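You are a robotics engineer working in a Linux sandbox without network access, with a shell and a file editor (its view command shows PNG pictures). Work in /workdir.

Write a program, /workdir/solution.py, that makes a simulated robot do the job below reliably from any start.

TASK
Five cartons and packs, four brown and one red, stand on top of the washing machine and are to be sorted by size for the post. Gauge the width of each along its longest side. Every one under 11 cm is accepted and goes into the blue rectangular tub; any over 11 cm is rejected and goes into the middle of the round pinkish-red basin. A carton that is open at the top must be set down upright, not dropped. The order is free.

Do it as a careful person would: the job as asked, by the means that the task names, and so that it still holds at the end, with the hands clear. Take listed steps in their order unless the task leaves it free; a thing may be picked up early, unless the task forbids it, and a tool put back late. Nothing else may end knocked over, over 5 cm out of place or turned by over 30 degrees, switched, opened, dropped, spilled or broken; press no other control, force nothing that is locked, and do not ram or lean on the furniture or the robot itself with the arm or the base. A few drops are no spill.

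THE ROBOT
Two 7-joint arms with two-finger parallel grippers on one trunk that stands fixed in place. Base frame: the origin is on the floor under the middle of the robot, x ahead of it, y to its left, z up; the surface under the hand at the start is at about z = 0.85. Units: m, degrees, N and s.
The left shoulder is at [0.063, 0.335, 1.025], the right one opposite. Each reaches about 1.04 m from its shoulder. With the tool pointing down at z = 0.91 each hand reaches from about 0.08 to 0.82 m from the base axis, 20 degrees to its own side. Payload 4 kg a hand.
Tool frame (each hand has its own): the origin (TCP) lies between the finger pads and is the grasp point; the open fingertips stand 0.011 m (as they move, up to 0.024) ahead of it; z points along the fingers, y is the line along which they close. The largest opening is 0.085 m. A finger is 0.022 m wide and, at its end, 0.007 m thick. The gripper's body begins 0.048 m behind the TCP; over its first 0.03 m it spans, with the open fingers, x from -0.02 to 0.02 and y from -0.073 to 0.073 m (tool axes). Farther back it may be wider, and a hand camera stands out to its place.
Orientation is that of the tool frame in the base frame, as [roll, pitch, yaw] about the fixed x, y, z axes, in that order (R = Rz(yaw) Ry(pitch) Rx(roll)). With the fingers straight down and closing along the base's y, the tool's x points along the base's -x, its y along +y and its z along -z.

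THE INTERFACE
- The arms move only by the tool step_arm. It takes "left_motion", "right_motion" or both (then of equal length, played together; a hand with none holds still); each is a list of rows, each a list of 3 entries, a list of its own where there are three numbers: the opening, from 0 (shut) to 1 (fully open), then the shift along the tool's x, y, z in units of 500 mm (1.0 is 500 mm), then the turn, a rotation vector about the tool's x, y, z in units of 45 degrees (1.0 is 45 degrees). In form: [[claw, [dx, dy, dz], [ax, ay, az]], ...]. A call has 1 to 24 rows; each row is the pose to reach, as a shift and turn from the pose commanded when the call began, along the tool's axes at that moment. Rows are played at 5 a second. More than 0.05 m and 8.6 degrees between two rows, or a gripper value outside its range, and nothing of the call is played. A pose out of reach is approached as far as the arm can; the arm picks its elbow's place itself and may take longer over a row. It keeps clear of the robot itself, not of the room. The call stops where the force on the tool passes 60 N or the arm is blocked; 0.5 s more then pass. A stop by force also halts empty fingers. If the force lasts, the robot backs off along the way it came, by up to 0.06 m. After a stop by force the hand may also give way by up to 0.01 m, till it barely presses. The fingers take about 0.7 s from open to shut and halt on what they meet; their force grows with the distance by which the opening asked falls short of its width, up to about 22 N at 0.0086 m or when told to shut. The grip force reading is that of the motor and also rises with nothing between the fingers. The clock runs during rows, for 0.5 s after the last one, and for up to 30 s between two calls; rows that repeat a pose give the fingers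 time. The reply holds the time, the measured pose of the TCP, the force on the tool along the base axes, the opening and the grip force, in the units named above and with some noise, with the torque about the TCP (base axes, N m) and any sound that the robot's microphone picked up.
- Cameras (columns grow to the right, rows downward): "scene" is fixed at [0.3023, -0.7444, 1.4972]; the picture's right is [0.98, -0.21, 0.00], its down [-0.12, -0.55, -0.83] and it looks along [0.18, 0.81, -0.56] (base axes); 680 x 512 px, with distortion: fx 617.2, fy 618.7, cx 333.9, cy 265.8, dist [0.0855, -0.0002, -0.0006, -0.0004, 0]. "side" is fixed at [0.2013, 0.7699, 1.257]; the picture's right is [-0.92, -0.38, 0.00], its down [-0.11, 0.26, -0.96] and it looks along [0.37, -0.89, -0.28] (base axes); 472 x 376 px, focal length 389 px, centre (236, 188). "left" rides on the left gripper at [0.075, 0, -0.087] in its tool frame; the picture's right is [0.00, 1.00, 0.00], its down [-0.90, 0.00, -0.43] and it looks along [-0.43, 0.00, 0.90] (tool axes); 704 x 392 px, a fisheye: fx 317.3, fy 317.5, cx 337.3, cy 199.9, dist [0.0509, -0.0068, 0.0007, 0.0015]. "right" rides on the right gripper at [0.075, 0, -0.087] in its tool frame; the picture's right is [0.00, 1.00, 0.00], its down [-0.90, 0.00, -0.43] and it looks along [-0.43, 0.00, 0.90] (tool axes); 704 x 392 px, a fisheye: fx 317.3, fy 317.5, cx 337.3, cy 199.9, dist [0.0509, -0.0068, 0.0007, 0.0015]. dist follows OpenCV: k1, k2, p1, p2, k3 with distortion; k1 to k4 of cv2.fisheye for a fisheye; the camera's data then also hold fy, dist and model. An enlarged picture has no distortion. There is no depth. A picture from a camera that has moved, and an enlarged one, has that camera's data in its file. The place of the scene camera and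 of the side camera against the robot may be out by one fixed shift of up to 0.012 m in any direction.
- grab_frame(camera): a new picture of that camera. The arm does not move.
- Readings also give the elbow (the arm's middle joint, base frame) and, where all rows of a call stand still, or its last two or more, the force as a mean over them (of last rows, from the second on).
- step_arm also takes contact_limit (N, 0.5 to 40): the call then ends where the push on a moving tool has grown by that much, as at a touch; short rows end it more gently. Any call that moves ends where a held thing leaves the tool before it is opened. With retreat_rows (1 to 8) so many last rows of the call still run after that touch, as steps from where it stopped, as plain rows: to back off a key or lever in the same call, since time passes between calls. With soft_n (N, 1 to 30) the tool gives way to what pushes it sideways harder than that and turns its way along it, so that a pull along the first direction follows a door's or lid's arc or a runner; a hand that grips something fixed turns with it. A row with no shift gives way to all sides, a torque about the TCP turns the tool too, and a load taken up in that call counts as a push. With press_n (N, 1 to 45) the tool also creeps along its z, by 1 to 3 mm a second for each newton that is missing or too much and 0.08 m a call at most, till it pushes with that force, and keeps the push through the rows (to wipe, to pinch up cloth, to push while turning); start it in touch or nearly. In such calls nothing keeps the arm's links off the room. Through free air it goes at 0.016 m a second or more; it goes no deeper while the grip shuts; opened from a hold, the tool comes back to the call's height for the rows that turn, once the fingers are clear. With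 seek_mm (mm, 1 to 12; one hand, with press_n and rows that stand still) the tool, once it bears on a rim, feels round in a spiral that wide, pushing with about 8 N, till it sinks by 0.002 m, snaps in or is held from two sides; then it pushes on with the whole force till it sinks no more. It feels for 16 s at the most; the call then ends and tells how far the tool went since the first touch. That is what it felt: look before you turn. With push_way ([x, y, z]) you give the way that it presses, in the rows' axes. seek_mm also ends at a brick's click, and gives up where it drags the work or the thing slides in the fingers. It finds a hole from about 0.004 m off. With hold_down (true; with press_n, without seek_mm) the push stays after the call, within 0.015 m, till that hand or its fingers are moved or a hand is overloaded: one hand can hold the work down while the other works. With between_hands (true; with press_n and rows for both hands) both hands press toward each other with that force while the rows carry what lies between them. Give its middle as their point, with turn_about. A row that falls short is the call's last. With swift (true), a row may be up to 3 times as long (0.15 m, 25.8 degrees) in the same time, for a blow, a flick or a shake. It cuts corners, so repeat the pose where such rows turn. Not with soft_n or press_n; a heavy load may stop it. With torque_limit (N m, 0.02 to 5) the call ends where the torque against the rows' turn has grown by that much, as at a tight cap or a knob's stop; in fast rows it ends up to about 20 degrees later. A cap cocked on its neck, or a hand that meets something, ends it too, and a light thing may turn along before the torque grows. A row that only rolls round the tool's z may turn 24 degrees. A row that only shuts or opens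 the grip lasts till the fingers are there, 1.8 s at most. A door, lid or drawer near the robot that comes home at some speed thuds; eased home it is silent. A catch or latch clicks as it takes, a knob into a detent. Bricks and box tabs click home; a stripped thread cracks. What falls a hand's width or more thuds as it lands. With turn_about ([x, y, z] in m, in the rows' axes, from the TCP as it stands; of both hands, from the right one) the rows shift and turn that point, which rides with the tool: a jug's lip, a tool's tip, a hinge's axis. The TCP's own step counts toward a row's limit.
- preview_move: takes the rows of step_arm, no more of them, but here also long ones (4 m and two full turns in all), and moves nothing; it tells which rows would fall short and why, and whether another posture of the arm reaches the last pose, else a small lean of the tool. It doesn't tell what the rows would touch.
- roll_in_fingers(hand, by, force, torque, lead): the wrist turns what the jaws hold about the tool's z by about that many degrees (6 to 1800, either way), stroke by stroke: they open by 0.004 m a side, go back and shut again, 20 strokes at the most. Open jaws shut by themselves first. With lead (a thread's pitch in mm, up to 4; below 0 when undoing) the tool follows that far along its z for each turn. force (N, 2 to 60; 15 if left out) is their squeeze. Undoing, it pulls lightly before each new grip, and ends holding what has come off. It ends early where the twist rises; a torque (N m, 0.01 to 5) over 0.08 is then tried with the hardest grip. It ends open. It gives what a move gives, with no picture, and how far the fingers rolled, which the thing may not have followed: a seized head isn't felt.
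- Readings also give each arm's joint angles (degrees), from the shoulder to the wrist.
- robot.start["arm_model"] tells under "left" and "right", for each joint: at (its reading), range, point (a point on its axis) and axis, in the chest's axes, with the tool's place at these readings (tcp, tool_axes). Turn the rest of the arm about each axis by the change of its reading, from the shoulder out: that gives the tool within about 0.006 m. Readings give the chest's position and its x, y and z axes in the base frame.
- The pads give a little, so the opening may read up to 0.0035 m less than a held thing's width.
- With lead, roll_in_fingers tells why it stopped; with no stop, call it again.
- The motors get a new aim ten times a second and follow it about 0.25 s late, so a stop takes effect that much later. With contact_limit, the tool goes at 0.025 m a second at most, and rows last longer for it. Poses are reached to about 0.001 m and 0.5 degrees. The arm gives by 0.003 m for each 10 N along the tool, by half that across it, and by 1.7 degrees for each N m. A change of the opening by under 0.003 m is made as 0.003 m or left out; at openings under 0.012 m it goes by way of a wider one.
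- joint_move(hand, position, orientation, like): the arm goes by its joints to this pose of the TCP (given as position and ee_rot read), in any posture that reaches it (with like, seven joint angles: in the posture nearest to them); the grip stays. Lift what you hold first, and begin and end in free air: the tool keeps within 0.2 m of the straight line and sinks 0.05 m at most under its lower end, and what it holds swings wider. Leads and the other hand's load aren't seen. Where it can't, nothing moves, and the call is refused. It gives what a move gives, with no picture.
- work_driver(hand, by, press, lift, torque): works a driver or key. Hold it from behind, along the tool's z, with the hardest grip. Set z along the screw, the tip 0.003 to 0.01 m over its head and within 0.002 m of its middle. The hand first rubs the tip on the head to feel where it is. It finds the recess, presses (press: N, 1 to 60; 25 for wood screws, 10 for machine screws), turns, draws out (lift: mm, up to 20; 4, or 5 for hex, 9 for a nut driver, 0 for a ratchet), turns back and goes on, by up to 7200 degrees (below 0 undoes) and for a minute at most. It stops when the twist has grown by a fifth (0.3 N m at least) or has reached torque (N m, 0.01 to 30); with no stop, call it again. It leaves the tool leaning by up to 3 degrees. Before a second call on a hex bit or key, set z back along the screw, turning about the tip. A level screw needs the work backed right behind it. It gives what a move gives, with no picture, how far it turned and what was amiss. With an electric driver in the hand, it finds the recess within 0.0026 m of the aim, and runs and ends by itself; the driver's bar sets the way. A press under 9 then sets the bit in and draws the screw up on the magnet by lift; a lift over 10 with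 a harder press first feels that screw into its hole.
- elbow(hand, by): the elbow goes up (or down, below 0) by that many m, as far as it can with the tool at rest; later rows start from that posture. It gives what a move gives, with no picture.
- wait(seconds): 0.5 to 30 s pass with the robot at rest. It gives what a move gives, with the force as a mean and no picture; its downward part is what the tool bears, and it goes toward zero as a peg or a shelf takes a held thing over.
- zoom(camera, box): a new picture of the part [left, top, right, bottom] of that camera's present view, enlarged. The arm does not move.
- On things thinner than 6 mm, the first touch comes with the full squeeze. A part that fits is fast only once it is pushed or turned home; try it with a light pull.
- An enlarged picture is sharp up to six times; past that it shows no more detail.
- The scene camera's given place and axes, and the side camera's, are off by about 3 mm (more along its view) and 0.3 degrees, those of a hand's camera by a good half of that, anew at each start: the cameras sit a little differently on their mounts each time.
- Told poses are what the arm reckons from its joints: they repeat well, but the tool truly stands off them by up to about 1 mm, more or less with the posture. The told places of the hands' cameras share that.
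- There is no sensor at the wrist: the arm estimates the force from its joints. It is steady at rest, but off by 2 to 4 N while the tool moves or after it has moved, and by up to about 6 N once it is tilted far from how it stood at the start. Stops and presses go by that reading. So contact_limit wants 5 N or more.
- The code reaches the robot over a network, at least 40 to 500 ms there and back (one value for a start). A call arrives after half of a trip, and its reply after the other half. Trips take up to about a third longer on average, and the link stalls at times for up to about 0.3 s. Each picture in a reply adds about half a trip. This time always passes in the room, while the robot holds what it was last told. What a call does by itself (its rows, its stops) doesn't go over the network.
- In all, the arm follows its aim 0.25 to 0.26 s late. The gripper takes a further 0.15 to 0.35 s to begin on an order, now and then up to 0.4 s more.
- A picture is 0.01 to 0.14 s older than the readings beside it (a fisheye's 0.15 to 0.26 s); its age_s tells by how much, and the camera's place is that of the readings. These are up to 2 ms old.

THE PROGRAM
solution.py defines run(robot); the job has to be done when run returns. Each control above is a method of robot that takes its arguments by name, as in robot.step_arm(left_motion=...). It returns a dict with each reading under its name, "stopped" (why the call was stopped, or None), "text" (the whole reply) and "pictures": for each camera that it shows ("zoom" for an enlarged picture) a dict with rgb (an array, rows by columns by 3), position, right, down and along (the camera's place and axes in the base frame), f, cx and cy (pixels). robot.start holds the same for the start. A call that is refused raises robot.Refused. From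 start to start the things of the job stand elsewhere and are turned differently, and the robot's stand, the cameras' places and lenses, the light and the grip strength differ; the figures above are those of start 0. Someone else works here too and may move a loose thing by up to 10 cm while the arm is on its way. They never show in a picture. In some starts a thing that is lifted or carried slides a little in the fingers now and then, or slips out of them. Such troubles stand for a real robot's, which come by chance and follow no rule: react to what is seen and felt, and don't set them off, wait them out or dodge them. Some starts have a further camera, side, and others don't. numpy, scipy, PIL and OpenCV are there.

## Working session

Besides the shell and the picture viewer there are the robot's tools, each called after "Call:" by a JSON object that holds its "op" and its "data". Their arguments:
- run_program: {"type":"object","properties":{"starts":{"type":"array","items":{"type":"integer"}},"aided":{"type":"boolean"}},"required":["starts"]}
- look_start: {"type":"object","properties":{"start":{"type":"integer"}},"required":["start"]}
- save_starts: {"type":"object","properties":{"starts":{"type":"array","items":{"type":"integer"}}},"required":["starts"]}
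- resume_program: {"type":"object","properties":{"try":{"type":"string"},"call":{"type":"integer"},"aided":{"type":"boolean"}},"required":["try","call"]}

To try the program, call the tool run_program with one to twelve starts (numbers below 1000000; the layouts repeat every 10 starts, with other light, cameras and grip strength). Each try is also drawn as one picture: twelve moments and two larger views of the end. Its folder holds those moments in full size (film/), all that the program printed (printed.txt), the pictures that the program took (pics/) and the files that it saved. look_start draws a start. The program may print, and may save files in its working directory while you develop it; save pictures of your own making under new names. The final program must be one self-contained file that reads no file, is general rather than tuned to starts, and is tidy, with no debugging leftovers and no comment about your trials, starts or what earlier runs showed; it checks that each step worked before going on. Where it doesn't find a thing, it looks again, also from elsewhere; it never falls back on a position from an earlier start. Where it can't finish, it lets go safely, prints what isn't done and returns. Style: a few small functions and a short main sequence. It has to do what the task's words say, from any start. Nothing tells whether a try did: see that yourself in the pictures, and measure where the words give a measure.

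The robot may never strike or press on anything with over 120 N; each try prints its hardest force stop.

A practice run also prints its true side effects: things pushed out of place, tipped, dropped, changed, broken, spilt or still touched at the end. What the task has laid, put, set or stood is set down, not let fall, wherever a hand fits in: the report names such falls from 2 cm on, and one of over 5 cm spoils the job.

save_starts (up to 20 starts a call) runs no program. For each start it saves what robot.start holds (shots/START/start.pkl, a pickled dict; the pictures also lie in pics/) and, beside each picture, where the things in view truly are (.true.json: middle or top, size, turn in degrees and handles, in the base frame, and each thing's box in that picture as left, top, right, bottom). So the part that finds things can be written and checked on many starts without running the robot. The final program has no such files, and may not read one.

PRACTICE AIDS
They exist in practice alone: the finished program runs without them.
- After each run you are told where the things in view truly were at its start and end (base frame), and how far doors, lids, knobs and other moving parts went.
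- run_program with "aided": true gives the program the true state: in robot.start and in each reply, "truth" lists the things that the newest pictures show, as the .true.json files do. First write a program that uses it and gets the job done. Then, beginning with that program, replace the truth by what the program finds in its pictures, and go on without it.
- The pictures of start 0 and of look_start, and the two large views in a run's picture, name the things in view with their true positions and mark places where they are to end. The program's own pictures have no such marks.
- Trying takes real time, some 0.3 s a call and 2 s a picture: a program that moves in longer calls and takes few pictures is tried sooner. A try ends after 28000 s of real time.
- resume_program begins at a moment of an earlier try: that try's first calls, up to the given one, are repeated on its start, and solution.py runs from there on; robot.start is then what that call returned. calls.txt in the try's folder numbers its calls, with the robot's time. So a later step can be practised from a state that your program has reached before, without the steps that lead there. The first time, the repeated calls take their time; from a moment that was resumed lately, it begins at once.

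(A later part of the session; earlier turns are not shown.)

View /workdir/my/a.png

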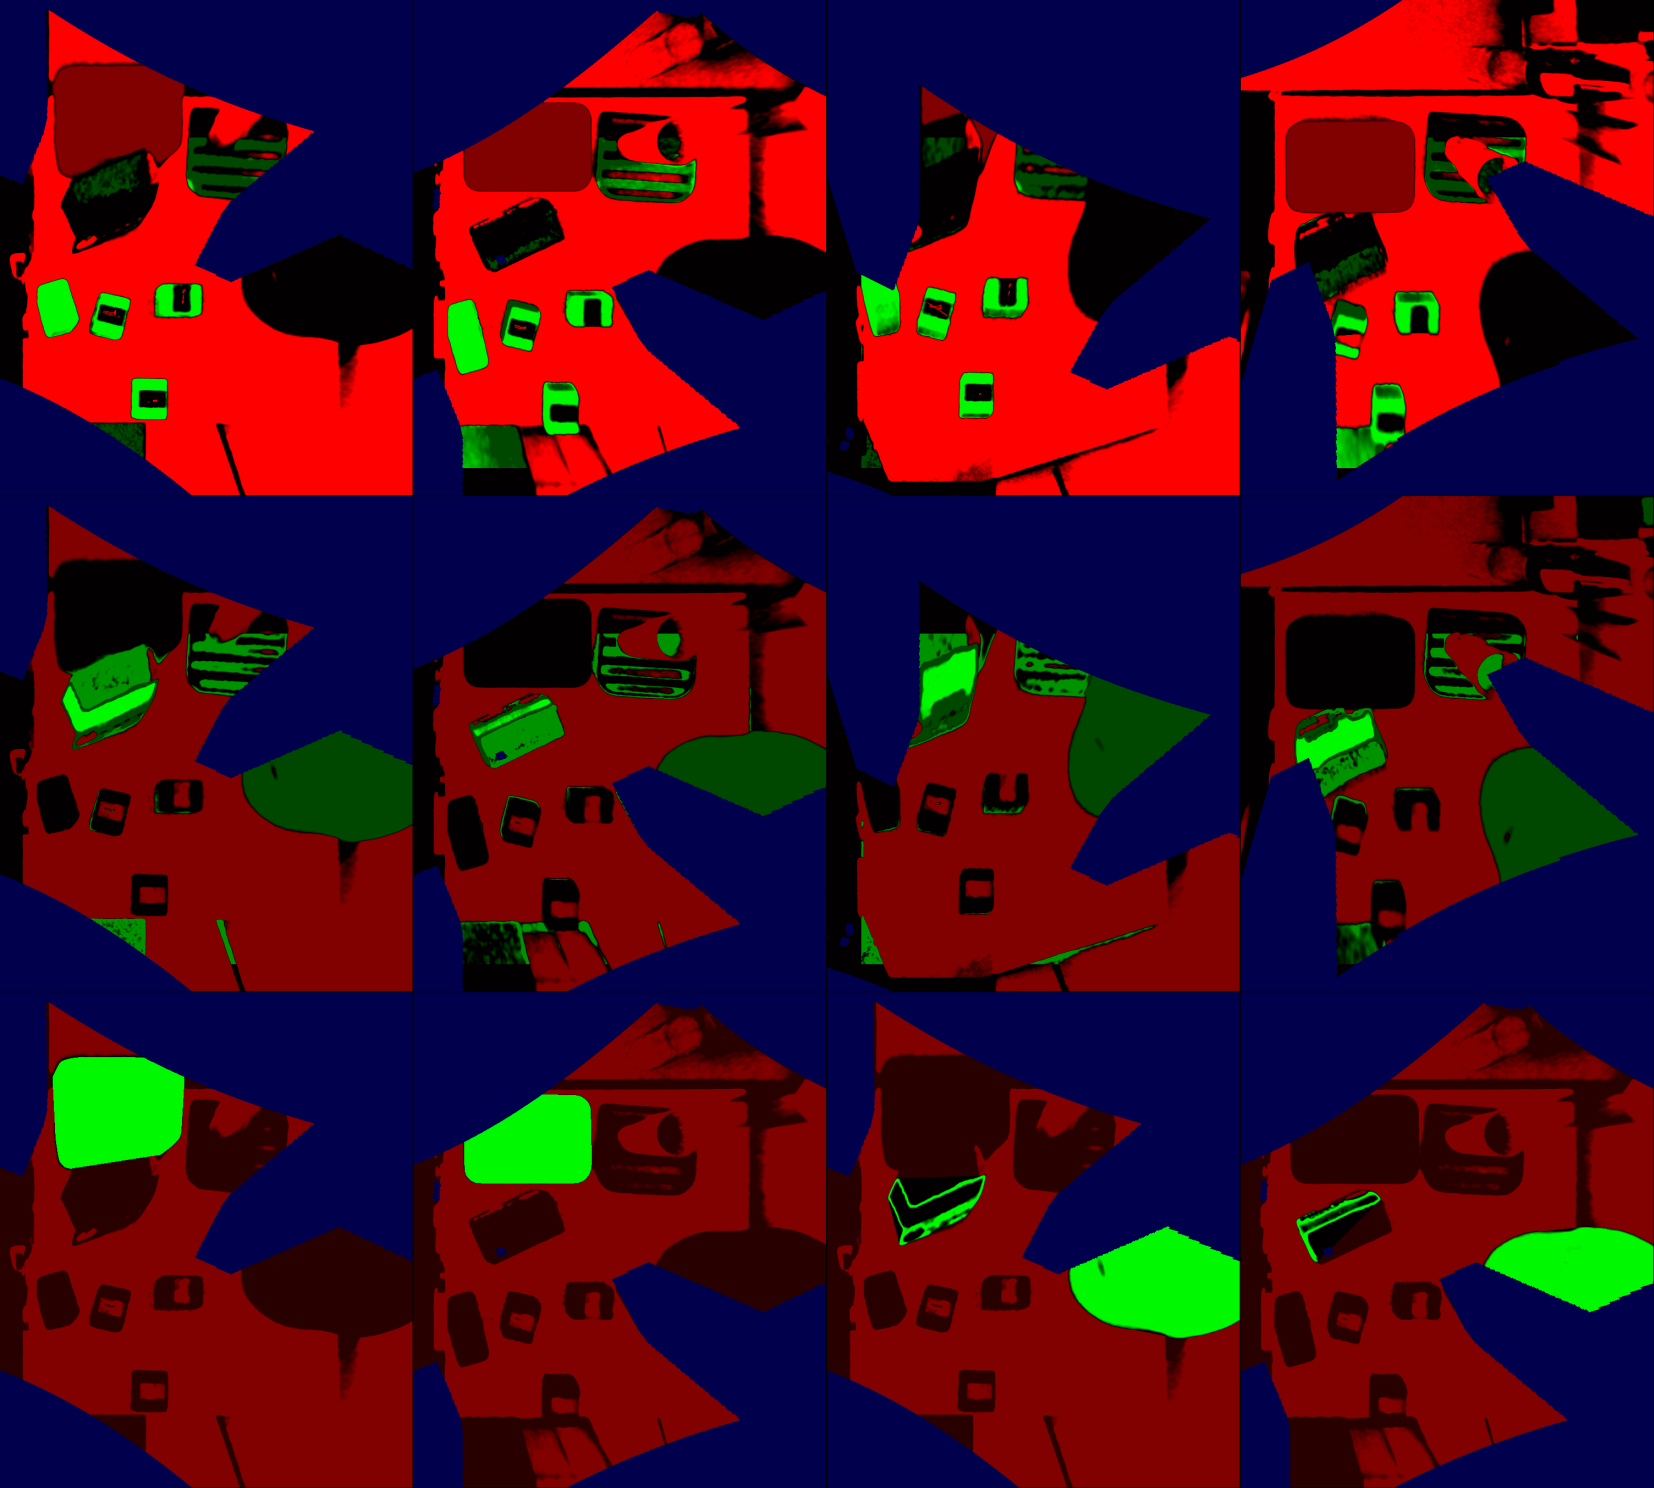

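```bash
cd /workdir && ls -la . src runs my && cat mk.sh && cat src/a_head.py src/b_see.py
```

```text
.:
total 116
drwxr-xr-x  8 agent agent  4096 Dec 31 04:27 .
drwxr-xr-x 22 root  root   4096 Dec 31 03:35 ..
-rw-r--r--  1 agent agent 25098 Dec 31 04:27 core.py
-rw-r--r--  1 agent agent  2010 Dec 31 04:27 ev.py
-rw-r--r--  1 agent agent  2151 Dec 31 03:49 geo.py
-rw-r--r--  1 agent agent  1575 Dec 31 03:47 lib0.py
-rw-r--r--  1 agent agent   635 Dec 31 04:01 logs.py
-rw-r--r--  1 agent agent    69 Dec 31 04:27 mk.sh
drwxr-xr-x  2 agent agent  4096 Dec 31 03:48 my
drwxr-xr-x  2 agent agent  4096 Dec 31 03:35 pics
drwxr-xr-x 13 agent agent  4096 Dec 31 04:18 runs
drwxr-xr-x 22 agent agent  4096 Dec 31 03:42 shots
-rw-r--r--  1 agent agent   717 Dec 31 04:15 slide.py
-rw-r--r--  1 agent agent 20485 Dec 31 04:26 solution.py
drwxr-xr-x  2 agent agent  4096 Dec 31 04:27 src
drwxr-xr-x  3 agent agent  4096 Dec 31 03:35 start0
-rw-r--r--  1 agent agent  2024 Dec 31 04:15 stats.py
-rw-r--r--  1 agent agent   703 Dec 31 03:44 truth.py

my:
total 32124
drwxr-xr-x 2 agent agent    4096 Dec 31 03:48 .
drwxr-xr-x 8 agent agent    4096 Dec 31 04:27 ..
-rw-r--r-- 1 agent agent  458464 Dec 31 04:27 a.png
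-rw-r--r-- 1 agent agent 1536942 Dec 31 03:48 b.png
-rw-r--r-- 1 agent agent 4218919 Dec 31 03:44 m_left0.png
-rw-r--r-- 1 agent agent 4197275 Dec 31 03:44 m_left1.png
-rw-r--r-- 1 agent agent 4108986 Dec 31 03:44 m_right0.png
-rw-r--r-- 1 agent agent 4210868 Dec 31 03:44 m_right1.png
-rw-r--r-- 1 agent agent 5399578 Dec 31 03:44 m_scene0.png
-rw-r--r-- 1 agent agent 5180475 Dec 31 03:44 m_scene1.png
-rw-r--r-- 1 agent agent 3554828 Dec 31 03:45 m_side.png

runs:
total 52
drwxr-xr-x 13 agent agent 4096 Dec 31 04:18 .
drwxr-xr-x  8 agent agent 4096 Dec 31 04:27 ..
drwxr-xr-x  4 agent agent 4096 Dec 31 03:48 002_start0
drwxr-xr-x  4 agent agent 4096 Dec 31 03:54 003_start0
drwxr-xr-x  4 agent agent 4096 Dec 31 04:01 004_start0
drwxr-xr-x  4 agent agent 4096 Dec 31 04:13 005_start1
drwxr-xr-x  4 agent agent 4096 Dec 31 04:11 005_start2
drwxr-xr-x  4 agent agent 4096 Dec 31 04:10 005_start3
drwxr-xr-x  4 agent agent 4096 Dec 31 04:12 005_start5
drwxr-xr-x  4 agent agent 4096 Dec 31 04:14 005_start7
drwxr-xr-x  4 agent agent 4096 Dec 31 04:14 005_start9
drwxr-xr-x  4 agent agent 4096 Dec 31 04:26 006_start4
drwxr-xr-x  4 agent agent 4096 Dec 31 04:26 006_start6

src:
total 48
drwxr-xr-x 2 agent agent 4096 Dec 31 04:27 .
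drwxr-xr-x 8 agent agent 4096 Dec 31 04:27 ..
-rw-r--r-- 1 agent agent 3820 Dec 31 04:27 a_head.py
-rw-r--r-- 1 agent agent 5674 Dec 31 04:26 aided.py
-rw-r--r-- 1 agent agent 9452 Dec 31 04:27 b_see.py
-rw-r--r-- 1 agent agent 5388 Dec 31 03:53 c_hand.py
-rw-r--r-- 1 agent agent 6438 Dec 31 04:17 d_plan.py
cat src/a_head.py src/b_see.py src/c_hand.py src/d_plan.py > core.py
"""Gauge the cartons on the washing machine and sort them: under 11 cm to the tub, over it to the basin."""
from dataclasses import dataclass, field, replace
from itertools import product

import cv2
import numpy as np
from scipy.optimize import minimize
from scipy.spatial.transform import Rotation

TOP = 0.85          # height of the washing machine's top
LIMIT = 0.11        # longest side that is still accepted
FLOOR = 0.004       # thickness of a container's floor
JAWS = 0.085        # largest opening
WRIST = 0.31        # from the TCP back to the wrist
ARM = 0.725         # from the shoulder to the wrist, nearly stretched
SHOULDER = np.array([0.063, 0.335, 1.025])
CABINET = (0.53, 1.335)     # beyond this x the wrist stays under this z, clear of the wall cabinet


class Trouble(Exception):
    """A step did not go as planned; the hand backs off and the top is looked over again."""


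def unit(degrees):
    return np.array([np.cos(np.radians(degrees)), np.sin(np.radians(degrees))])


def frame(degrees):
    """Rows: the directions along and across a yaw."""
    return np.array([unit(degrees), unit(degrees + 90)])


def wrap(angle, period=360):
    return (angle + period / 2) % period - period / 2


# ---------------------------------------------------------------- things

SQUARE = np.array([[1, 1], [-1, 1], [-1, -1], [1, -1]])
ARC = np.concatenate([SQUARE * unit(angle) for angle in np.linspace(3, 87, 7)])


@dataclass(eq=False)
class Thing:
    """An upright box or bowl. kind: brown, red, tub or basin; yaw is that of its long side."""
    kind: str
    xy: np.ndarray
    yaw: float
    size: np.ndarray
    base: float = TOP

    @property
    def top(self):
        return self.base + self.size[2]

    @property
    def hollow(self):
        return self.kind in ("tub", "basin")

    @property
    def rounding(self):
        return {"tub": 0.025, "basin": self.size[1] / 2}.get(self.kind, 0.0)

    @property
    def taper(self):
        """By how much a container's foot is narrower than its rim, on each side."""
        return {"tub": 0.15, "basin": 0.45}.get(self.kind, 0.0) * self.size[2]

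    def local(self, xy):
        return (xy - self.xy) @ frame(self.yaw).T

    def outside(self, xy):
        """Signed distance from the outline, seen from above."""
        q = np.abs(self.local(xy)) - self.size[:2] / 2 + self.rounding
        return np.linalg.norm(np.maximum(q, 0), axis=-1) + np.minimum(q.max(-1), 0) - self.rounding

    def gap(self, points):
        """Room between this thing and points that come down from above."""
        side, above = self.outside(points[:, :2]), points[:, 2] - self.top
        if self.hollow:
            side = np.maximum(side, self.taper * np.minimum(above, 0) / self.size[2] - side - 0.002)
        return np.maximum(side, above).min()

    def corners(self):
        """Points whose convex hull is the thing."""
        rings = {"brown": [(0, 0), (1, 0)], "red": [(0, 0), (0.64, 0), (1, 0.007)],
                 "tub": [(0, self.taper), (1, 0)], "basin": [(0, self.taper), (0.45, 0.018), (1, 0)]}[self.kind]
        level, inset = np.array(rings).T[:, :, None, None]
        arc = ARC if self.hollow else SQUARE
        ring = np.sign(arc) * (self.size[:2] / 2 - self.rounding) + arc * (self.rounding - inset)
        height = np.broadcast_to(self.base + level * self.size[2], ring[..., :1].shape)
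        return np.concatenate([self.xy + ring @ frame(self.yaw), height], axis=2).reshape(-1, 3)

    def sole(self):
        """Points that cover the underside."""
        grid = np.array(list(product(np.linspace(-0.5, 0.5, 9), repeat=2)))
        return np.c_[self.xy + grid * self.size[:2] @ frame(self.yaw), np.full(len(grid), self.base)]


def room(points, things):
    return min([thing.gap(points) for thing in things], default=1.0)


# ---------------------------------------------------------------- seeing
# Each picture is laid flat on the plane of the top, 1 mm to a cell. There a thing covers the shadow that it
# would cast from the camera, and it is found by fitting that shadow to its colour in all views at once.

ORIGIN, CELLS = np.array([0.15, -0.65]), (1150, 1300)
BOWLS = {"tub": np.array([0.20, 0.14, 0.055]), "basin": np.array([0.24, 0.24, 0.099])}


def cell(xy):
    return (xy - ORIGIN) * 1000


def ramp(value, low, high):
    return np.clip((value - low) / (high - low), 0, 1)


def project(picture, points):
    """Pixels of points in a hand camera's fisheye picture."""
    seen = (points - picture["position"]) @ np.array([picture["right"], picture["down"], picture["along"]]).T
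    radius = np.linalg.norm(seen[..., :2], axis=-1, keepdims=True) + 1e-9
    angle = np.minimum(np.arctan2(radius, seen[..., 2:]), 1.5)
    bent = angle * np.polyval([*picture["dist"][::-1], 1], angle ** 2)
    return seen[..., :2] / radius * bent * [picture["f"], picture["fy"]] + [picture["cx"], picture["cy"]]


def paint(image, points, value):
    cv2.fillConvexPoly(image, cv2.convexHull(np.round(points * 16).astype(np.int32)), value, shift=4)
    return image


def hulls(mask):
    """The mask with each of its patches filled out to a convex one."""
    filled = np.zeros(mask.shape, np.uint8)
    for contour in cv2.findContours(mask.astype(np.uint8), cv2.RETR_EXTERNAL, cv2.CHAIN_APPROX_SIMPLE)[0]:
        paint(filled, contour, 1)
    return filled > 0


class View:
    """One hand camera's picture as votes for (above 0) and against (below 0) each kind of thing."""

    def __init__(self, picture, hidden):
        self.eye = picture["position"]
        rows, columns = np.mgrid[4.5:CELLS[1]:10, 4.5:CELLS[0]:10]
        plane = np.dstack([ORIGIN[0] + columns / 1000, ORIGIN[1] + rows / 1000, np.full(rows.shape, TOP)])
        pixels = cv2.resize(project(picture, plane).astype(np.float32), CELLS)
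        clear = (picture["rgb"].max(axis=2) > 12).astype(np.uint8)
        for points in hidden:
            paint(clear, project(picture, points), 0)
        self.seen = cv2.remap(cv2.erode(clear, np.ones((9, 9))), pixels, None, cv2.INTER_NEAREST) > 0
        smooth = cv2.GaussianBlur(picture["rgb"].astype(np.float32), (0, 0), 0.8)
        red, green, blue = cv2.split(np.log(cv2.remap(smooth, pixels, None, cv2.INTER_LINEAR) + 4))
        self.colour = np.dstack([red - green, green - blue, green])
        self.colour -= self.white()
        self.sharpness = cv2.resize((0.1 / np.sum((plane - self.eye) ** 2, axis=2)).astype(np.float32), CELLS)
        redness, yellowness, light = cv2.split(self.colour)
        self.bare = (self.seen * ramp(yellowness, 0.11, 0.05) * ramp(np.abs(redness - 0.04), 0.24, 0.14)
                     * ramp(light, -0.65, -0.45))

    def white(self):
        """The colour of the bare top: the lighter half of what is nearly grey there."""
        (left, near), (right, far) = cell(np.array([[0.42, -0.33], [0.90, 0.21]])).astype(int)
        sample = self.colour[near:far:3, left:right:3][self.seen[near:far:3, left:right:3]]
        grey = sample[(np.abs(sample[:, 0] - 0.07) < 0.2) & (np.abs(sample[:, 1] - 0.07) < 0.18)]
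        if len(grey) < 100:
            raise Trouble("the top is not in view")
        grey = grey[grey[:, 1] < np.percentile(grey[:, 1], 25) + 0.08]
        return np.median(grey[grey[:, 2] >= np.median(grey[:, 2])], axis=0)

    def vote(self, top):
        """Sort the colours; brown and dark count only on the top, as the floor beside it looks the same."""
        redness, yellowness, light = cv2.split(self.colour)
        on_top = paint(np.zeros(light.shape, np.uint8), cell(top), 1) * self.seen
        blue = ramp(redness, -0.15, -0.3) * self.seen
        pink = ramp(redness - np.maximum(yellowness - 0.1, 0) * 2, 0.2, 0.34) * self.seen
        scarlet = ramp(redness, 0.7, 0.95) * self.seen
        brown = ramp(yellowness, 0.08, 0.15) * ramp(redness, 0.45, 0.33) * (1 - blue) * on_top
        dark = ramp(light, -0.45, -0.65) * (1 - blue) * (1 - pink) * ramp(yellowness, 0.2, 0.14) * on_top
        label = hulls((brown > 0.5) & (light > -0.55)) * (light > -0.4)
        brown *= 0.3 + 0.7 * ramp(light, -0.75, -0.5)
        votes = {"brown": brown - (1 - label) * (2 * self.bare + blue),
                 "red": np.maximum(np.maximum(scarlet, 0.6 * dark), 0.3 * pink) - self.bare * ~hulls(scarlet > 0.5),
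                 "tub": np.maximum(blue, hulls(blue > 0.5) * self.seen) - (1 - blue) * ~hulls(blue > 0.5) * np.maximum(self.bare, 0.3 * self.seen),
                 "basin": pink * (1 - scarlet) - (1 - pink) * ~hulls(pink > 0.5) * np.maximum(self.bare, 0.3 * self.seen)}
        self.votes = {kind: (vote - 0.02).astype(np.float32) * self.seen * self.sharpness for kind, vote in votes.items()}
        return self

    def shadow(self, corners):
        return cell(self.eye[:2] + (corners[:, :2] - self.eye[:2]) * (self.eye[2] - TOP)
                    / np.maximum(self.eye[2] - corners[:, 2:], 0.01))

    def tally(self, corners, image):
        """The sum of an image within the shadow of these corners."""
        shadow = self.shadow(corners)
        left, near = np.clip(shadow.min(axis=0).astype(int), 0, np.subtract(CELLS, 1))
        right, far = np.maximum(shadow.max(axis=0).astype(int) + 2, [left + 1, near + 1])
        part = image[near:far, left:right]
        return float(cv2.sumElems(part * paint(np.zeros(part.shape, np.float32), shadow - [left, near], 1))[0])

    def cover(self, thing, kinds):
        """Take a known thing out of the votes for these kinds."""
        shadow = self.shadow(replace(thing, size=thing.size + [0.005, 0.005, 0.002]).corners())
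        for kind in kinds:
            paint(self.votes[kind], shadow, 0)


def outline(views):
    """Corners of the washing machine's top; its front and its left edge stand against the floor."""
    seen = np.sum([view.seen for view in views], axis=0)
    bare = np.sum([view.bare for view in views], axis=0) / np.maximum(seen, 1) > 0.8
    (left, near), (right, far) = cell(np.array([[0.42, -0.30], [0.60, 0.20]])).astype(int)
    front = np.argmax(bare[near:far].mean(axis=0) > 0.4) / 1000 + ORIGIN[0]
    side = (CELLS[1] - 1 - np.argmax(bare[::-1, left:right].mean(axis=1) > 0.4)) / 1000 + ORIGIN[1]
    return np.array(list(product((front, front + 0.55), (side - 0.60, side))))


def support(thing, views):
    corners = thing.corners()
    return sum(view.tally(corners, view.votes[thing.kind]) for view in views)


def agreement(thing, views):
    """The mean vote within a thing's shadows: near 1 where the thing is just what the pictures show."""
    corners = thing.corners()
    return support(thing, views) / (sum(view.tally(corners, view.seen * view.sharpness) for view in views) + 1)


def fit(thing, views, step, sized=False, rounds=200):
    """Shift and turn (and, if sized, resize) a thing till its shadows fit the views best."""
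    turn = 57 / max(thing.size[0], 0.05)

    def changed(by):
        size = np.maximum(thing.size + by[3:], 0.004) if sized else thing.size
        return replace(thing, xy=thing.xy + by[:2] @ frame(thing.yaw), yaw=thing.yaw + by[2] * turn, size=size)

    count = 6 if sized else 3
    simplex = np.vstack([np.zeros(count), step * np.eye(count)])
    best = minimize(lambda by: -support(changed(by), views), simplex[0], method="Nelder-Mead",
                    options={"initial_simplex": simplex, "xatol": 2e-4, "fatol": 5, "maxfev": rounds})
    thing = changed(best.x)
    if thing.size[1] > thing.size[0]:
        thing = replace(thing, yaw=thing.yaw + 90, size=thing.size[[1, 0, 2]])
    return thing


def peak(images, width):
    """The place where the images' sum is highest over a square of this width, and that mean."""
    total = cv2.blur(np.sum(images, axis=0), (width, width))
    _, height, _, place = cv2.minMaxLoc(total)
    return ORIGIN + np.array(place) / 1000, height


def find_bowl(kind, views):
    xy, _ = peak([view.votes[kind] for view in views], 130)
    tries = [fit(Thing(kind, xy, yaw, BOWLS[kind]), views, 0.03, rounds=70) for yaw in (0, 45, 90, 135)]
    bowl = fit(max(tries, key=lambda thing: support(thing, views)), views, 0.006)
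    return bowl if agreement(bowl, views) > 0.45 else None


def gauge(kind, xy, views, base=TOP):
    """Fit a carton of free size that stands about here."""
    guesses = ([0.05, 0.04, 0.02], [0.05, 0.04, 0.06]) if kind == "brown" else ([0.11, 0.05, 0.07],)
    yaws = (0, 45, 90, 135)
    tries = [fit(Thing(kind, xy, yaw, np.array(size), base), views, 0.015, True, 150) for yaw in yaws for size in guesses]
    carton = max(tries, key=lambda thing: support(thing, views))
    for step in (0.01, -0.005, 0.003):
        carton = fit(carton, views, step, True, 300)
    return carton


def find_cartons(kind, views, count):
    """Up to so many cartons of one colour, the plainest first."""
    found = []
    for _ in range(count + 3):
        xy, strength = peak([view.votes[kind] for view in views], 25)
        if len(found) == count or strength < 0.35:
            break
        carton = gauge(kind, xy, views)
        if carton.size.min() > 0.013 and agreement(carton, views) > 0.4:
            found.append(carton)
        for view in views:
            view.cover(carton, [kind])
            view.cover(Thing(kind, xy, 0, np.array([0.02, 0.02, 0])), [kind])
    return found
```

```bash
cd /workdir && cat src/c_hand.py src/d_plan.py
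```

```text
# ---------------------------------------------------------------- hands
# A pose is [x, y, z, heading, tilt]: the camera looks along the heading, the fingers lean that way by the tilt.

def axes(pose):
    return Rotation.from_euler("ZY", [pose[3], -pose[4]], degrees=True).as_matrix() * [-1, 1, -1]


def raised(pose, by):
    return pose + [0, 0, by, 0, 0]


def wrist(pose):
    return pose[:3] - WRIST * axes(pose)[:, 2]


def tip(opening):
    """How far the fingertips stand ahead of the TCP."""
    return np.sqrt(0.057 ** 2 - (opening / 2 - 0.005) ** 2) - 0.032


def gripper_parts(opening):
    """Boxes (low and high corner, tool frame) that hold the fingers, knuckles, body and fittings."""
    y, z = opening / 2, tip(opening)
    finger = [[[-0.011, y, z - 0.044], [0.011, y + 0.0135, z]],
              [[-0.020, y, -0.110], [0.020, y + 0.031, z - 0.044]]]
    body = [[[-0.020, -y, -0.100], [0.020, y, -0.048]],
            [[-0.038, -0.038, -0.200], [0.038, 0.038, -0.092]],
            [[-0.055, -0.018, -0.135], [-0.030, 0.018, -0.083]],
            [[0.060, -0.015, -0.125], [0.102, 0.015, -0.078]]]
    return np.concatenate([finger, np.multiply(finger, [1, -1, 1]), body])


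def gripper_points(pose, opening, parts=slice(None)):
    share = np.array(list(product((0, 0.5, 1), repeat=3)))
    boxes = gripper_parts(opening)[parts]
    points = boxes[:, :1] + share * (boxes[:, 1:] - boxes[:, :1])
    return pose[:3] + points.reshape(-1, 3) @ axes(pose).T


class Hand:
    def __init__(self, robot, side):
        self.robot, self.side = robot, side
        self.sign = 1 if side == "left" else -1
        self.shoulder = SHOULDER * [1, self.sign, 1]
        self.asked, self.pose = JAWS, np.zeros(5)
        self.read(robot.start)

    def read(self, reply):
        self.axes = Rotation.from_euler("xyz", reply[self.side + "_ee_rot"], degrees=True).as_matrix()
        heading = np.degrees(np.arctan2(-self.axes[0, 1], self.axes[1, 1]))
        heading = self.pose[3] + wrap(heading - self.pose[3])
        tilt = np.degrees(np.arctan2(unit(heading) @ self.axes[:2, 2], -self.axes[2, 2]))
        self.pose = np.array([*reply[self.side + "_position"], heading, tilt])
        self.opening = reply[self.side + "_opening"]
        self.squeeze = reply[self.side + "_finger_force"]

    def rows(self, poses):
        return [[self.asked / JAWS, (self.axes.T @ (pose[:3] - self.pose[:3]) / 0.5).tolist(),
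                 (Rotation.from_matrix(self.axes.T @ axes(pose)).as_rotvec(degrees=True) / 45).tolist()]
                for pose in poses]

    def bearing(self, point):
        x, y = point[:2] - self.shoulder[:2]
        return np.degrees(np.arctan2(y, x))

    def unwind(self, pose):
        """The same pose with its heading counted within the last joint's range."""
        bearing = self.bearing(wrist(pose))
        return np.array([*pose[:3], bearing + self.sign * (self.sign * (pose[3] - bearing) % 360), pose[4]])

    def reaches(self, pose):
        arm = wrist(pose) - self.shoulder
        inward = -axes(pose)[:2, 2] @ arm[:2] / np.linalg.norm(arm[:2])
        return (0.3 < np.linalg.norm(arm) < ARM and inward < 0.15
                and abs(wrap(pose[3] - self.bearing(wrist(pose)))) > 22)

    def route(self, goals, step):
        """Poses for rows through the goals, eased at both ends and kept under the wall cabinet."""
        stops = [self.pose, *goals]
        line = np.concatenate([np.linspace(a, b, 40) for a, b in zip(stops, stops[1:])])
        for pose in line[1:]:
            x, _, z = wrist(pose)
            pose[2] -= max(0, z - CABINET[1] - 5 * max(0, CABINET[0] - x))
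        moves = np.diff(line, axis=0)
        effort = np.maximum(np.linalg.norm(moves[:, :3], axis=1) / step, np.linalg.norm(moves[:, 3:], axis=1) / 7.5)
        done = np.r_[0, np.cumsum(effort + 1e-9)]
        pace = np.r_[0.4, np.ones(int(done[-1]) + 1), 0.4]
        marks = np.cumsum(pace) / pace.sum() * done[-1]
        return np.stack([np.interp(marks, done, column) for column in line.T], axis=1)

    def move(self, *goals, step=0.04):
        stopped = play({self: self.route(goals, step)})
        if stopped or np.linalg.norm(self.pose[:3] - goals[-1][:3]) > 0.008:
            raise Trouble(f"the {self.side} hand did not get there ({stopped or 'out of reach'})")

    def lower(self, goal, force):
        """Go gently to the goal or to a touch before it; returns the height that was left."""
        stopped = play({self: self.route([goal], 0.002)}, contact_limit=force)
        return self.pose[2] - goal[2] if stopped else 0.0

    def jaws(self, opening):
        self.asked = float(np.clip(opening, 0, JAWS))
        self.read(self.robot.step_arm(**{self.side + "_motion": [[self.asked / JAWS, [0, 0, 0], [0, 0, 0]]] * 4}))


def play(routes, **options):
    """Run the hands through their routes together; returns why they were stopped, if they were."""
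    count = max(map(len, routes.values()))
    robot = next(iter(routes)).robot
    for chunk in np.array_split(np.arange(count), -(-count // 22)):
        reply = robot.step_arm(**{hand.side + "_motion": hand.rows(route[np.minimum(chunk, len(route) - 1)])
                                  for hand, route in routes.items()}, **options)
        for hand in routes:
            hand.read(reply)
        if reply["stopped"]:
            return reply["stopped"]
    return None


# ---------------------------------------------------------------- planning

@dataclass
class Grip:
    """A way to hold a carton: heading less the carton's yaw, tilt, and the TCP ahead of and above its foot."""
    hand: Hand
    turn: float
    tilt: float
    width: float
    spread: float
    ahead: float
    height: float

    def pose(self, carton):
        heading = carton.yaw + self.turn
        xy = carton.xy + self.ahead * unit(heading)
        return self.hand.unwind(np.array([*xy, carton.base + self.height, heading, self.tilt]))

    def room(self, carton, things, opening):
        return room(gripper_points(self.pose(carton), opening), things)

    def hover(self, carton):
        """The pose with the open fingers well above everything that stands on the top."""
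        pose = self.pose(carton)
        return raised(pose, max(TOP + 0.14, carton.top + 0.07) - pose[2])


def grips(carton, hands, tilts):
    """All grips across either side of the carton, with the pads on its middle and the body above its top."""
    for hand, turn, tilt in product(hands, (0, 90, 180, 270), tilts):
        width = carton.size[1 if turn % 180 == 0 else 0]
        if width < JAWS - 0.009:
            cos, sin = unit(tilt)
            tips = tip(width) * cos + 0.011 * abs(sin)
            depth = 0.026 if carton.kind == "red" else 0.024 * cos - 0.012 * abs(sin)
            height = max(tips + 0.007, carton.size[2] - depth)
            pad = min(carton.size[2] - height + tips, 0.037) / 2
            for spread in {min(JAWS, width + play) for play in (0.02, 0.011)}:
                yield Grip(hand, turn, tilt, width, spread, (pad - tip(width)) * sin, height)


def turned_round(spot):
    return [spot, replace(spot, yaw=spot.yaw + 180)]


def tub_spots(carton, scene):
    """Places in the tub, best first: crosswise in a row on its floor, then on top of low cartons."""
    tub, packed = scene.tub, scene.packed
    towards = np.sign(tub.local(packed[0].xy)[0]) if packed else np.sign(unit(tub.yaw) @ [1, -0.5])
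    spots = []
    for along, turn in product(np.arange(0.07, -0.07, -0.001) * (towards or 1), (90, 0)):
        spot = replace(carton, xy=tub.xy + along * unit(tub.yaw), yaw=tub.yaw + turn, base=TOP + FLOOR)
        under = [thing for thing in packed if thing.outside(spot.sole()[:, :2]).min() < 0.005]
        spot.base = max([thing.top for thing in under], default=spot.base)
        if tub.gap(spot.sole()) < 0.005 or spot.base > tub.top - 0.008:
            continue
        if not under:
            spots.append((turn == 0, spot))
            continue
        bearers = [thing for thing in under if thing.top > spot.base - 0.006]
        borne = np.min([thing.outside(spot.sole()[:, :2]) for thing in bearers], axis=0) < 0.004
        if borne.mean() > 0.6:
            spots.append((20 * (spot.base - TOP) + 0.2 * (1 - borne.mean()) + (turn == 0) * 0.05
                          - min(room(spot.sole(), [tub] + [t for t in packed if t not in under]), 0.025), spot))
    return [spot for _, spot in sorted(spots, key=lambda pair: pair[0])]


def can_set(grip, spot, things):
    """Whether the hand reaches the spot and has room there to let go."""
    pose = grip.pose(spot)
    rim = max([thing.top for thing in things if thing.outside(spot.xy) < 0], default=spot.base)
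    return (grip.hand.reaches(pose) and grip.hand.reaches(raised(pose, rim + 0.03 - spot.base))
            and grip.room(spot, things, grip.width + 0.007) > 0.0)


def basin_spot(carton, grip, basin):
    """The middle of the basin, with the fingers leaning away from the shoulder."""
    heading = grip.hand.bearing(basin.xy) + 180
    return replace(carton, xy=basin.xy, yaw=heading - grip.turn, base=TOP + 0.015)


def final_spot(carton, grip, scene):
    """Where this grip can leave the carton for good, or None."""
    if carton.size.max() > LIMIT:
        spot = basin_spot(carton, grip, scene.basin)
        return spot if grip.hand.reaches(raised(grip.pose(spot), 0.03)) else None
    things = scene.others(carton)
    for spot in tub_spots(carton, scene):
        if any(can_set(g, spot, things) for g in grips(carton, scene.hands, [0])):
            options = [s for s in turned_round(spot) if can_set(grip, s, things)]
            return min(options, key=lambda s: abs(grip.pose(s)[3] - grip.pose(carton)[3]), default=None)
    return None


def open_spot(carton, grip, scene):
    """A bare place within easy reach of both hands, to set the carton down for another grip."""
    things = scene.others(carton)
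    places = np.array(list(product(np.arange(0.44, 0.60, 0.02), np.arange(-0.10, 0.11, 0.02))))
    free = np.minimum(scene.bare(places, carton), 0.09) - 0.05 * np.linalg.norm(places - carton.xy, axis=1)
    for xy, turn in product(places[np.argsort(-free)[:20]], (0, 45, -45, 90, -90)):
        spot = replace(carton, xy=xy, yaw=carton.yaw + turn, base=TOP)
        if can_set(grip, spot, things) and room(spot.sole(), things) > 0.02:
            return spot
    return None


def choose(scene):
    """The next carton, its grip and its spot: tall ones first, straight to their place where a grip allows it."""
    options = []
    for carton in scene.waiting:
        rejected = carton.size.max() > LIMIT
        for grip in grips(carton, scene.hands, (-30, -35, 0) if rejected else (0, -20, 20, -30)):
            if not (grip.hand.reaches(grip.pose(carton)) and grip.hand.reaches(grip.hover(carton))):
                continue
            space = grip.room(carton, scene.others(carton), grip.spread)
            cost = 0.02 * abs(grip.tilt) - 3 * (carton.size[2] > 0.04) + 800 * max(0, 0.008 - space)
            cost += 20 * (min(JAWS, grip.width + 0.02) - grip.spread) + 10 * max(0, 0.03 - space) + 0.1 * abs(grip.pose(carton)[3] - grip.hand.pose[3]) / 180
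            if rejected:
                cost += 5 * (np.linalg.norm(scene.basin.xy - grip.hand.shoulder[:2]) - 0.9)
            options.append((cost, carton, grip))
    plans = []
    for cost, carton, grip in sorted(options, key=lambda option: option[0]):
        if plans and cost > min(plan[0] for plan in plans):
            break
        spot = final_spot(carton, grip, scene)
        if spot is None:
            cost, spot = cost + 1.5 + grip.width, open_spot(carton, grip, scene)
        if spot is not None:
            plans.append((cost, carton, grip, spot))
    return min(plans, key=lambda plan: plan[0])[1:] if plans else None
```

```bash
cd /workdir && cat src/aided.py ev.py logs.py truth.py; nproc; free -g
```

```text
import pickle, time
LOG=[]
import builtins
np.set_printoptions(suppress=True,linewidth=200)
DET=open('details.txt','a') if __name__!='solution' else None
def print(*a):
    builtins.print(*a,file=DET,flush=True)
    if a[0] in('TROUBLE','left over','survey stop','   container moved'): builtins.print(*a)

NAMES={'tea box':'red','plastic tub':'tub','plastic basin':'basin','bean seed box':'brown','pea seed box':'brown','carrot seed box':'brown','poppy seed parcel':'brown'}
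TRUE={}
def shot(hand,tag,cam=None):
    r=hand.robot.grab_frame(camera=cam or hand.side)
    tr=r['truth']; tr=tr['things'] if isinstance(tr,dict) else tr
    for t in tr:
        if t['name'] in NAMES:
            o=TRUE.get(t['name'])
            if o and np.abs(np.subtract(o['centre'],t['centre'])).max()>.003: print('   truth',tag,t['name'],o['centre'],o['yaw'],'->',t['centre'],t['yaw'],t['tilt'],t['size'])
            TRUE[t['name']]=t
    p=dict(r['pictures'][cam or hand.side]); p['rgb']=cv2.imencode('.png',p['rgb'])[1]
    LOG.append(dict(tag=tag,side=hand.side,pic=p,pose=hand.pose.copy(),opening=hand.opening,truth=dict(TRUE)))
def thing(name):
    t=TRUE[name]; s=np.array(t['size']); yaw=t['yaw']
    if s[1]>s[0]: s=s[[1,0,2]]; yaw+=90
    th=Thing(NAMES[name],np.array(t['centre'][:2]),yaw,s,t['foot_top_z'][0]); NAME[th]=name
    return th
NAME={}
@dataclass
class Scene:
    hands:list
    tub:Thing=None
    basin:Thing=None
    waiting:list=field(default_factory=list)
    packed:list=field(default_factory=list)
    def others(self,carton): return [t for t in [self.tub,self.basin,*self.waiting,*self.packed] if t is not carton]
    def bare(self,places,carton): return np.min([t.outside(places) for t in self.others(carton)],axis=0)
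LOOKOUTS=[[0.40,0.12,1.16,295,8],[0.47,0.34,1.15,295,12]]
def survey(hands):
    for pose in LOOKOUTS:
        st=play({h:h.route([np.multiply(pose,[1,h.sign,1,h.sign,1])],0.045) for h in hands})
        if st: print('survey stop',st)
        for h in hands: shot(h,'survey')
    s=Scene(hands,thing('plastic tub'),thing('plastic basin'))
    for n,k in NAMES.items():
        if k in('red','brown'):
            t=thing(n)
            if s.tub.outside(t.xy)<0: s.packed.append(t)
            elif s.basin.outside(t.xy)>0: s.waiting.append(t)
    return s
def check(hand,carton,tag):
    shot(hand,tag); t=thing(NAME[carton])
    if np.linalg.norm(t.xy-carton.xy)>.005 : raise Trouble('moved '+tag)
def report(hand,carton,tag):
    t=TRUE[NAME[carton]]
    rel=hand.axes.T@(np.array(t['centre'])-hand.pose[:3])
    print('  ',tag,'open',hand.opening,'F',hand.squeeze,'rel',np.round(rel*1000,1),'dyaw',round(wrap(t['yaw']-hand.pose[3],90),1),'tilt',t['tilt'],'foot',t['foot_top_z'])
def transfer(scene,carton,grip,spot):
    hand=grip.hand; pose=grip.pose(carton)
    print(NAME[carton],hand.side,grip.turn,grip.tilt,np.round(pose,3),'->',np.round(grip.pose(spot),3),'room',round(grip.room(carton,scene.others(carton),grip.spread),3))
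    hand.asked=grip.spread
    other=[h for h in scene.hands if h is not hand][0]
    other.move(np.multiply([.30,.48,1.15,295,0],[1,other.sign,1,other.sign,1]))
    hand.move(grip.hover(carton)); check(hand,carton,'hover')
    hand.move(raised(pose,carton.top+.035-pose[2])); check(hand,carton,'near')
    left=hand.lower(pose,8)
    if left>.003: raise Trouble(f'touched {left}')
    hand.jaws(grip.width-.004)
    shot(hand,'gripped'); report(hand,carton,'gripped')
    goal=grip.pose(spot)
    rejected=carton.size.max()>LIMIT
    level=(TOP+.115 if rejected else TOP+.095)+grip.height
    up=raised(pose,level-pose[2]); over=raised(goal,level-goal[2])
    while not hand.reaches(over) and rejected and np.linalg.norm(over[:2]-goal[:2])<.04: over[:2]+=.005*unit(over[3])
    while not hand.reaches(up): up[:2]-=.005*unit(hand.bearing(up))
    hand.move(up,step=.025); shot(hand,'lifted'); report(hand,carton,'lifted')
    hand.move(over,step=.03); shot(hand,'over'); report(hand,carton,'over')
    for n,o in (('plastic tub',scene.tub),('plastic basin',scene.basin)):
        if np.linalg.norm(thing(n).xy-o.xy)>.004:
            print('   container moved',n)
            if o.outside(spot.xy)<0:
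                new=thing(n); spot=replace(spot,xy=new.xy+o.local(spot.xy)@frame(new.yaw),yaw=spot.yaw+(new.yaw-o.yaw)*(n=='plastic tub')); goal=grip.pose(spot)
                over=raised(goal,level-goal[2]); hand.move(over)
    hand.move(raised(goal,.05),raised(goal,.015),step=.02); shot(hand,'low'); report(hand,carton,'low')
    left=hand.lower(raised(goal,-.006),5)
    print('   set down, left',round(left,4),'z',hand.pose[2]-goal[2])
    shot(hand,'down'); report(hand,carton,'down')
    hand.jaws(grip.width+.007)
    hand.move(raised(hand.pose,.05),over,step=.025); shot(hand,'after')
    t=TRUE[NAME[carton]]; print('   placed err',np.round((np.array(t['centre'][:2])-spot.xy)*1000),t['foot_top_z'],t['tilt'])
    hand.asked=JAWS
def run(robot):
    hands=[Hand(robot,s) for s in('left','right')]
    try:
        for k in range(14):
            scene=survey(hands)
            t=time.time(); plan=choose(scene); print('plan time',round(time.time()-t,1))
            if plan is None: print('left over',[NAME[c] for c in scene.waiting]); break
            try: transfer(scene,*plan)
            except Trouble as e:
                h=plan[1].hand; print('TROUBLE',e,np.round(h.pose,3),h.opening); shot(h,'trouble'); report(h,plan[0],'trouble')
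                h.jaws(JAWS); play({h:h.route([raised(h.pose,max(0,1.0-h.pose[2]))],.03)})
            h=plan[1].hand; play({h:h.route([np.multiply(LOOKOUTS[0],[1,h.sign,1,h.sign,1])],.045)})
    finally:
        pickle.dump(LOG,open('log.pkl','wb'))
import sys,time
from logs import *; from core import *
import core
np.set_printoptions(precision=1,suppress=True,linewidth=200)
NAMES={'tea box':'red','plastic tub':'tub','plastic basin':'basin','bean seed box':'brown','pea seed box':'brown','carrot seed box':'brown','poppy seed parcel':'brown'}
def thing(t):
    s=np.array(t['size']); yaw=t['yaw']
    if s[1]>s[0]: s=s[[1,0,2]]; yaw+=90
    return Thing(NAMES[t['name']],np.array(t['centre'][:2]),yaw,s,t['foot_top_z'][0])
def view(e,held=None):
    hid=list(gripper_points(e['pose'],e['opening']).reshape(-1,27,3)[:5])
    if held is not None: hid.append(held.corners())
    return View(e['pic'],hid)
def show(v,kind,things=(),box=(150,150,900,1050)):
    im=np.clip(np.dstack([-v.votes[kind],v.votes[kind],np.zeros_like(v.bare)+.3*~v.seen*v.sharpness])/v.sharpness[...,None]*[127,255,255],0,255).astype(np.uint8)
    for t in things: cv2.polylines(im,[cv2.convexHull(np.round(v.shadow(t.corners())).astype(np.int32))],True,(255,255,255),1)
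    return im[box[1]:box[3],box[0]:box[2]]
def err(f,t):
    return np.r_[t.local(f.xy)*1000,wrap(f.yaw-t.yaw,180)*(t.kind!='basin'),(f.size-t.size)*1000]
if __name__=='__main__':
  for d in sys.argv[1:]:
    L=load(d); t0=time.time()
    V=[view(e) for e in L[:4]]; top=outline(V); [v.vote(top) for v in V]; t1=time.time()
    ims=[show(v,k) for k in('brown','red') for v in V]+[show(v,k) for k in('tub','basin') for v in V[:2]]
    T={k:thing(t) for k,t in L[3]['truth'].items()}
    F=[find_bowl(k,V) for k in BOWLS]; t2=time.time()
    for v in V:
        v.cover(F[1],['red']); v.cover(F[0],['red'])
    F+=find_cartons('red',V,1)
    for v in V: v.cover(F[-1],['brown'])
    F+=find_cartons('brown',V,4)
    print(d,top[[0,3]].ravel()*1000,'times',round(t1-t0,1),round(t2-t1,1),round(time.time()-t2,1))
    V=[v.vote(top) for v in V]
    for f in F:
        k=min(T,key=lambda k:np.linalg.norm(T[k].xy-f.xy)); print('   ',k[:10].ljust(10),err(f,T[k]),round(agreement(f,V),2))
    sheet(ims,4,'my/a.png',.55)
import pickle,cv2,glob,numpy as np
def load(d):
    L=pickle.load(open(d+'/log.pkl','rb'))
    for e in L: e['pic']['rgb']=cv2.imdecode(e['pic']['rgb'],cv2.IMREAD_COLOR)
    return L
def sheet(ims,cols,f,scale=1):
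    h=max(i.shape[0] for i in ims);w=max(i.shape[1] for i in ims)
    ims=[cv2.copyMakeBorder(i if i.ndim==3 else cv2.cvtColor(i,cv2.COLOR_GRAY2RGB),0,h-i.shape[0]+2,0,w-i.shape[1]+2,0) for i in ims]
    ims+=[np.zeros_like(ims[0])]*(-len(ims)%cols)
    M=np.vstack([np.hstack(ims[i:i+cols]) for i in range(0,len(ims),cols)])
    cv2.imwrite(f,cv2.resize(M,None,fx=scale,fy=scale,interpolation=cv2.INTER_AREA)[:,:,::-1])
import json,glob,pickle
def truth(s):
    T={}
    for f in sorted(glob.glob(f'shots/{s}/pics/*.true.json')):
        for t in json.load(open(f))['things']:
            T.setdefault(t['name'],t)
    return T
def start(s): return pickle.load(open(f'shots/{s}/start.pkl','rb'))
if __name__=='__main__':
  for s in range(20):
    st=start(s)
    print('---',s,list(st['pictures']),st['left_position'],st['right_position'],st['chest position'],st['pictures']['scene']['position'],[p['rgb'].shape for p in st['pictures'].values()], st['pictures']['left']['f'])
    for n,t in sorted(truth(s).items()):
        if 'size' in t: print('   ',n.ljust(22),t['centre'],t['size'],t['yaw'],t['tilt'],t['foot_top_z'])
2
               total        used        free      shared  buff/cache   available
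Mem:               3           0           3           0           0           3
Swap:              0           0           0
```

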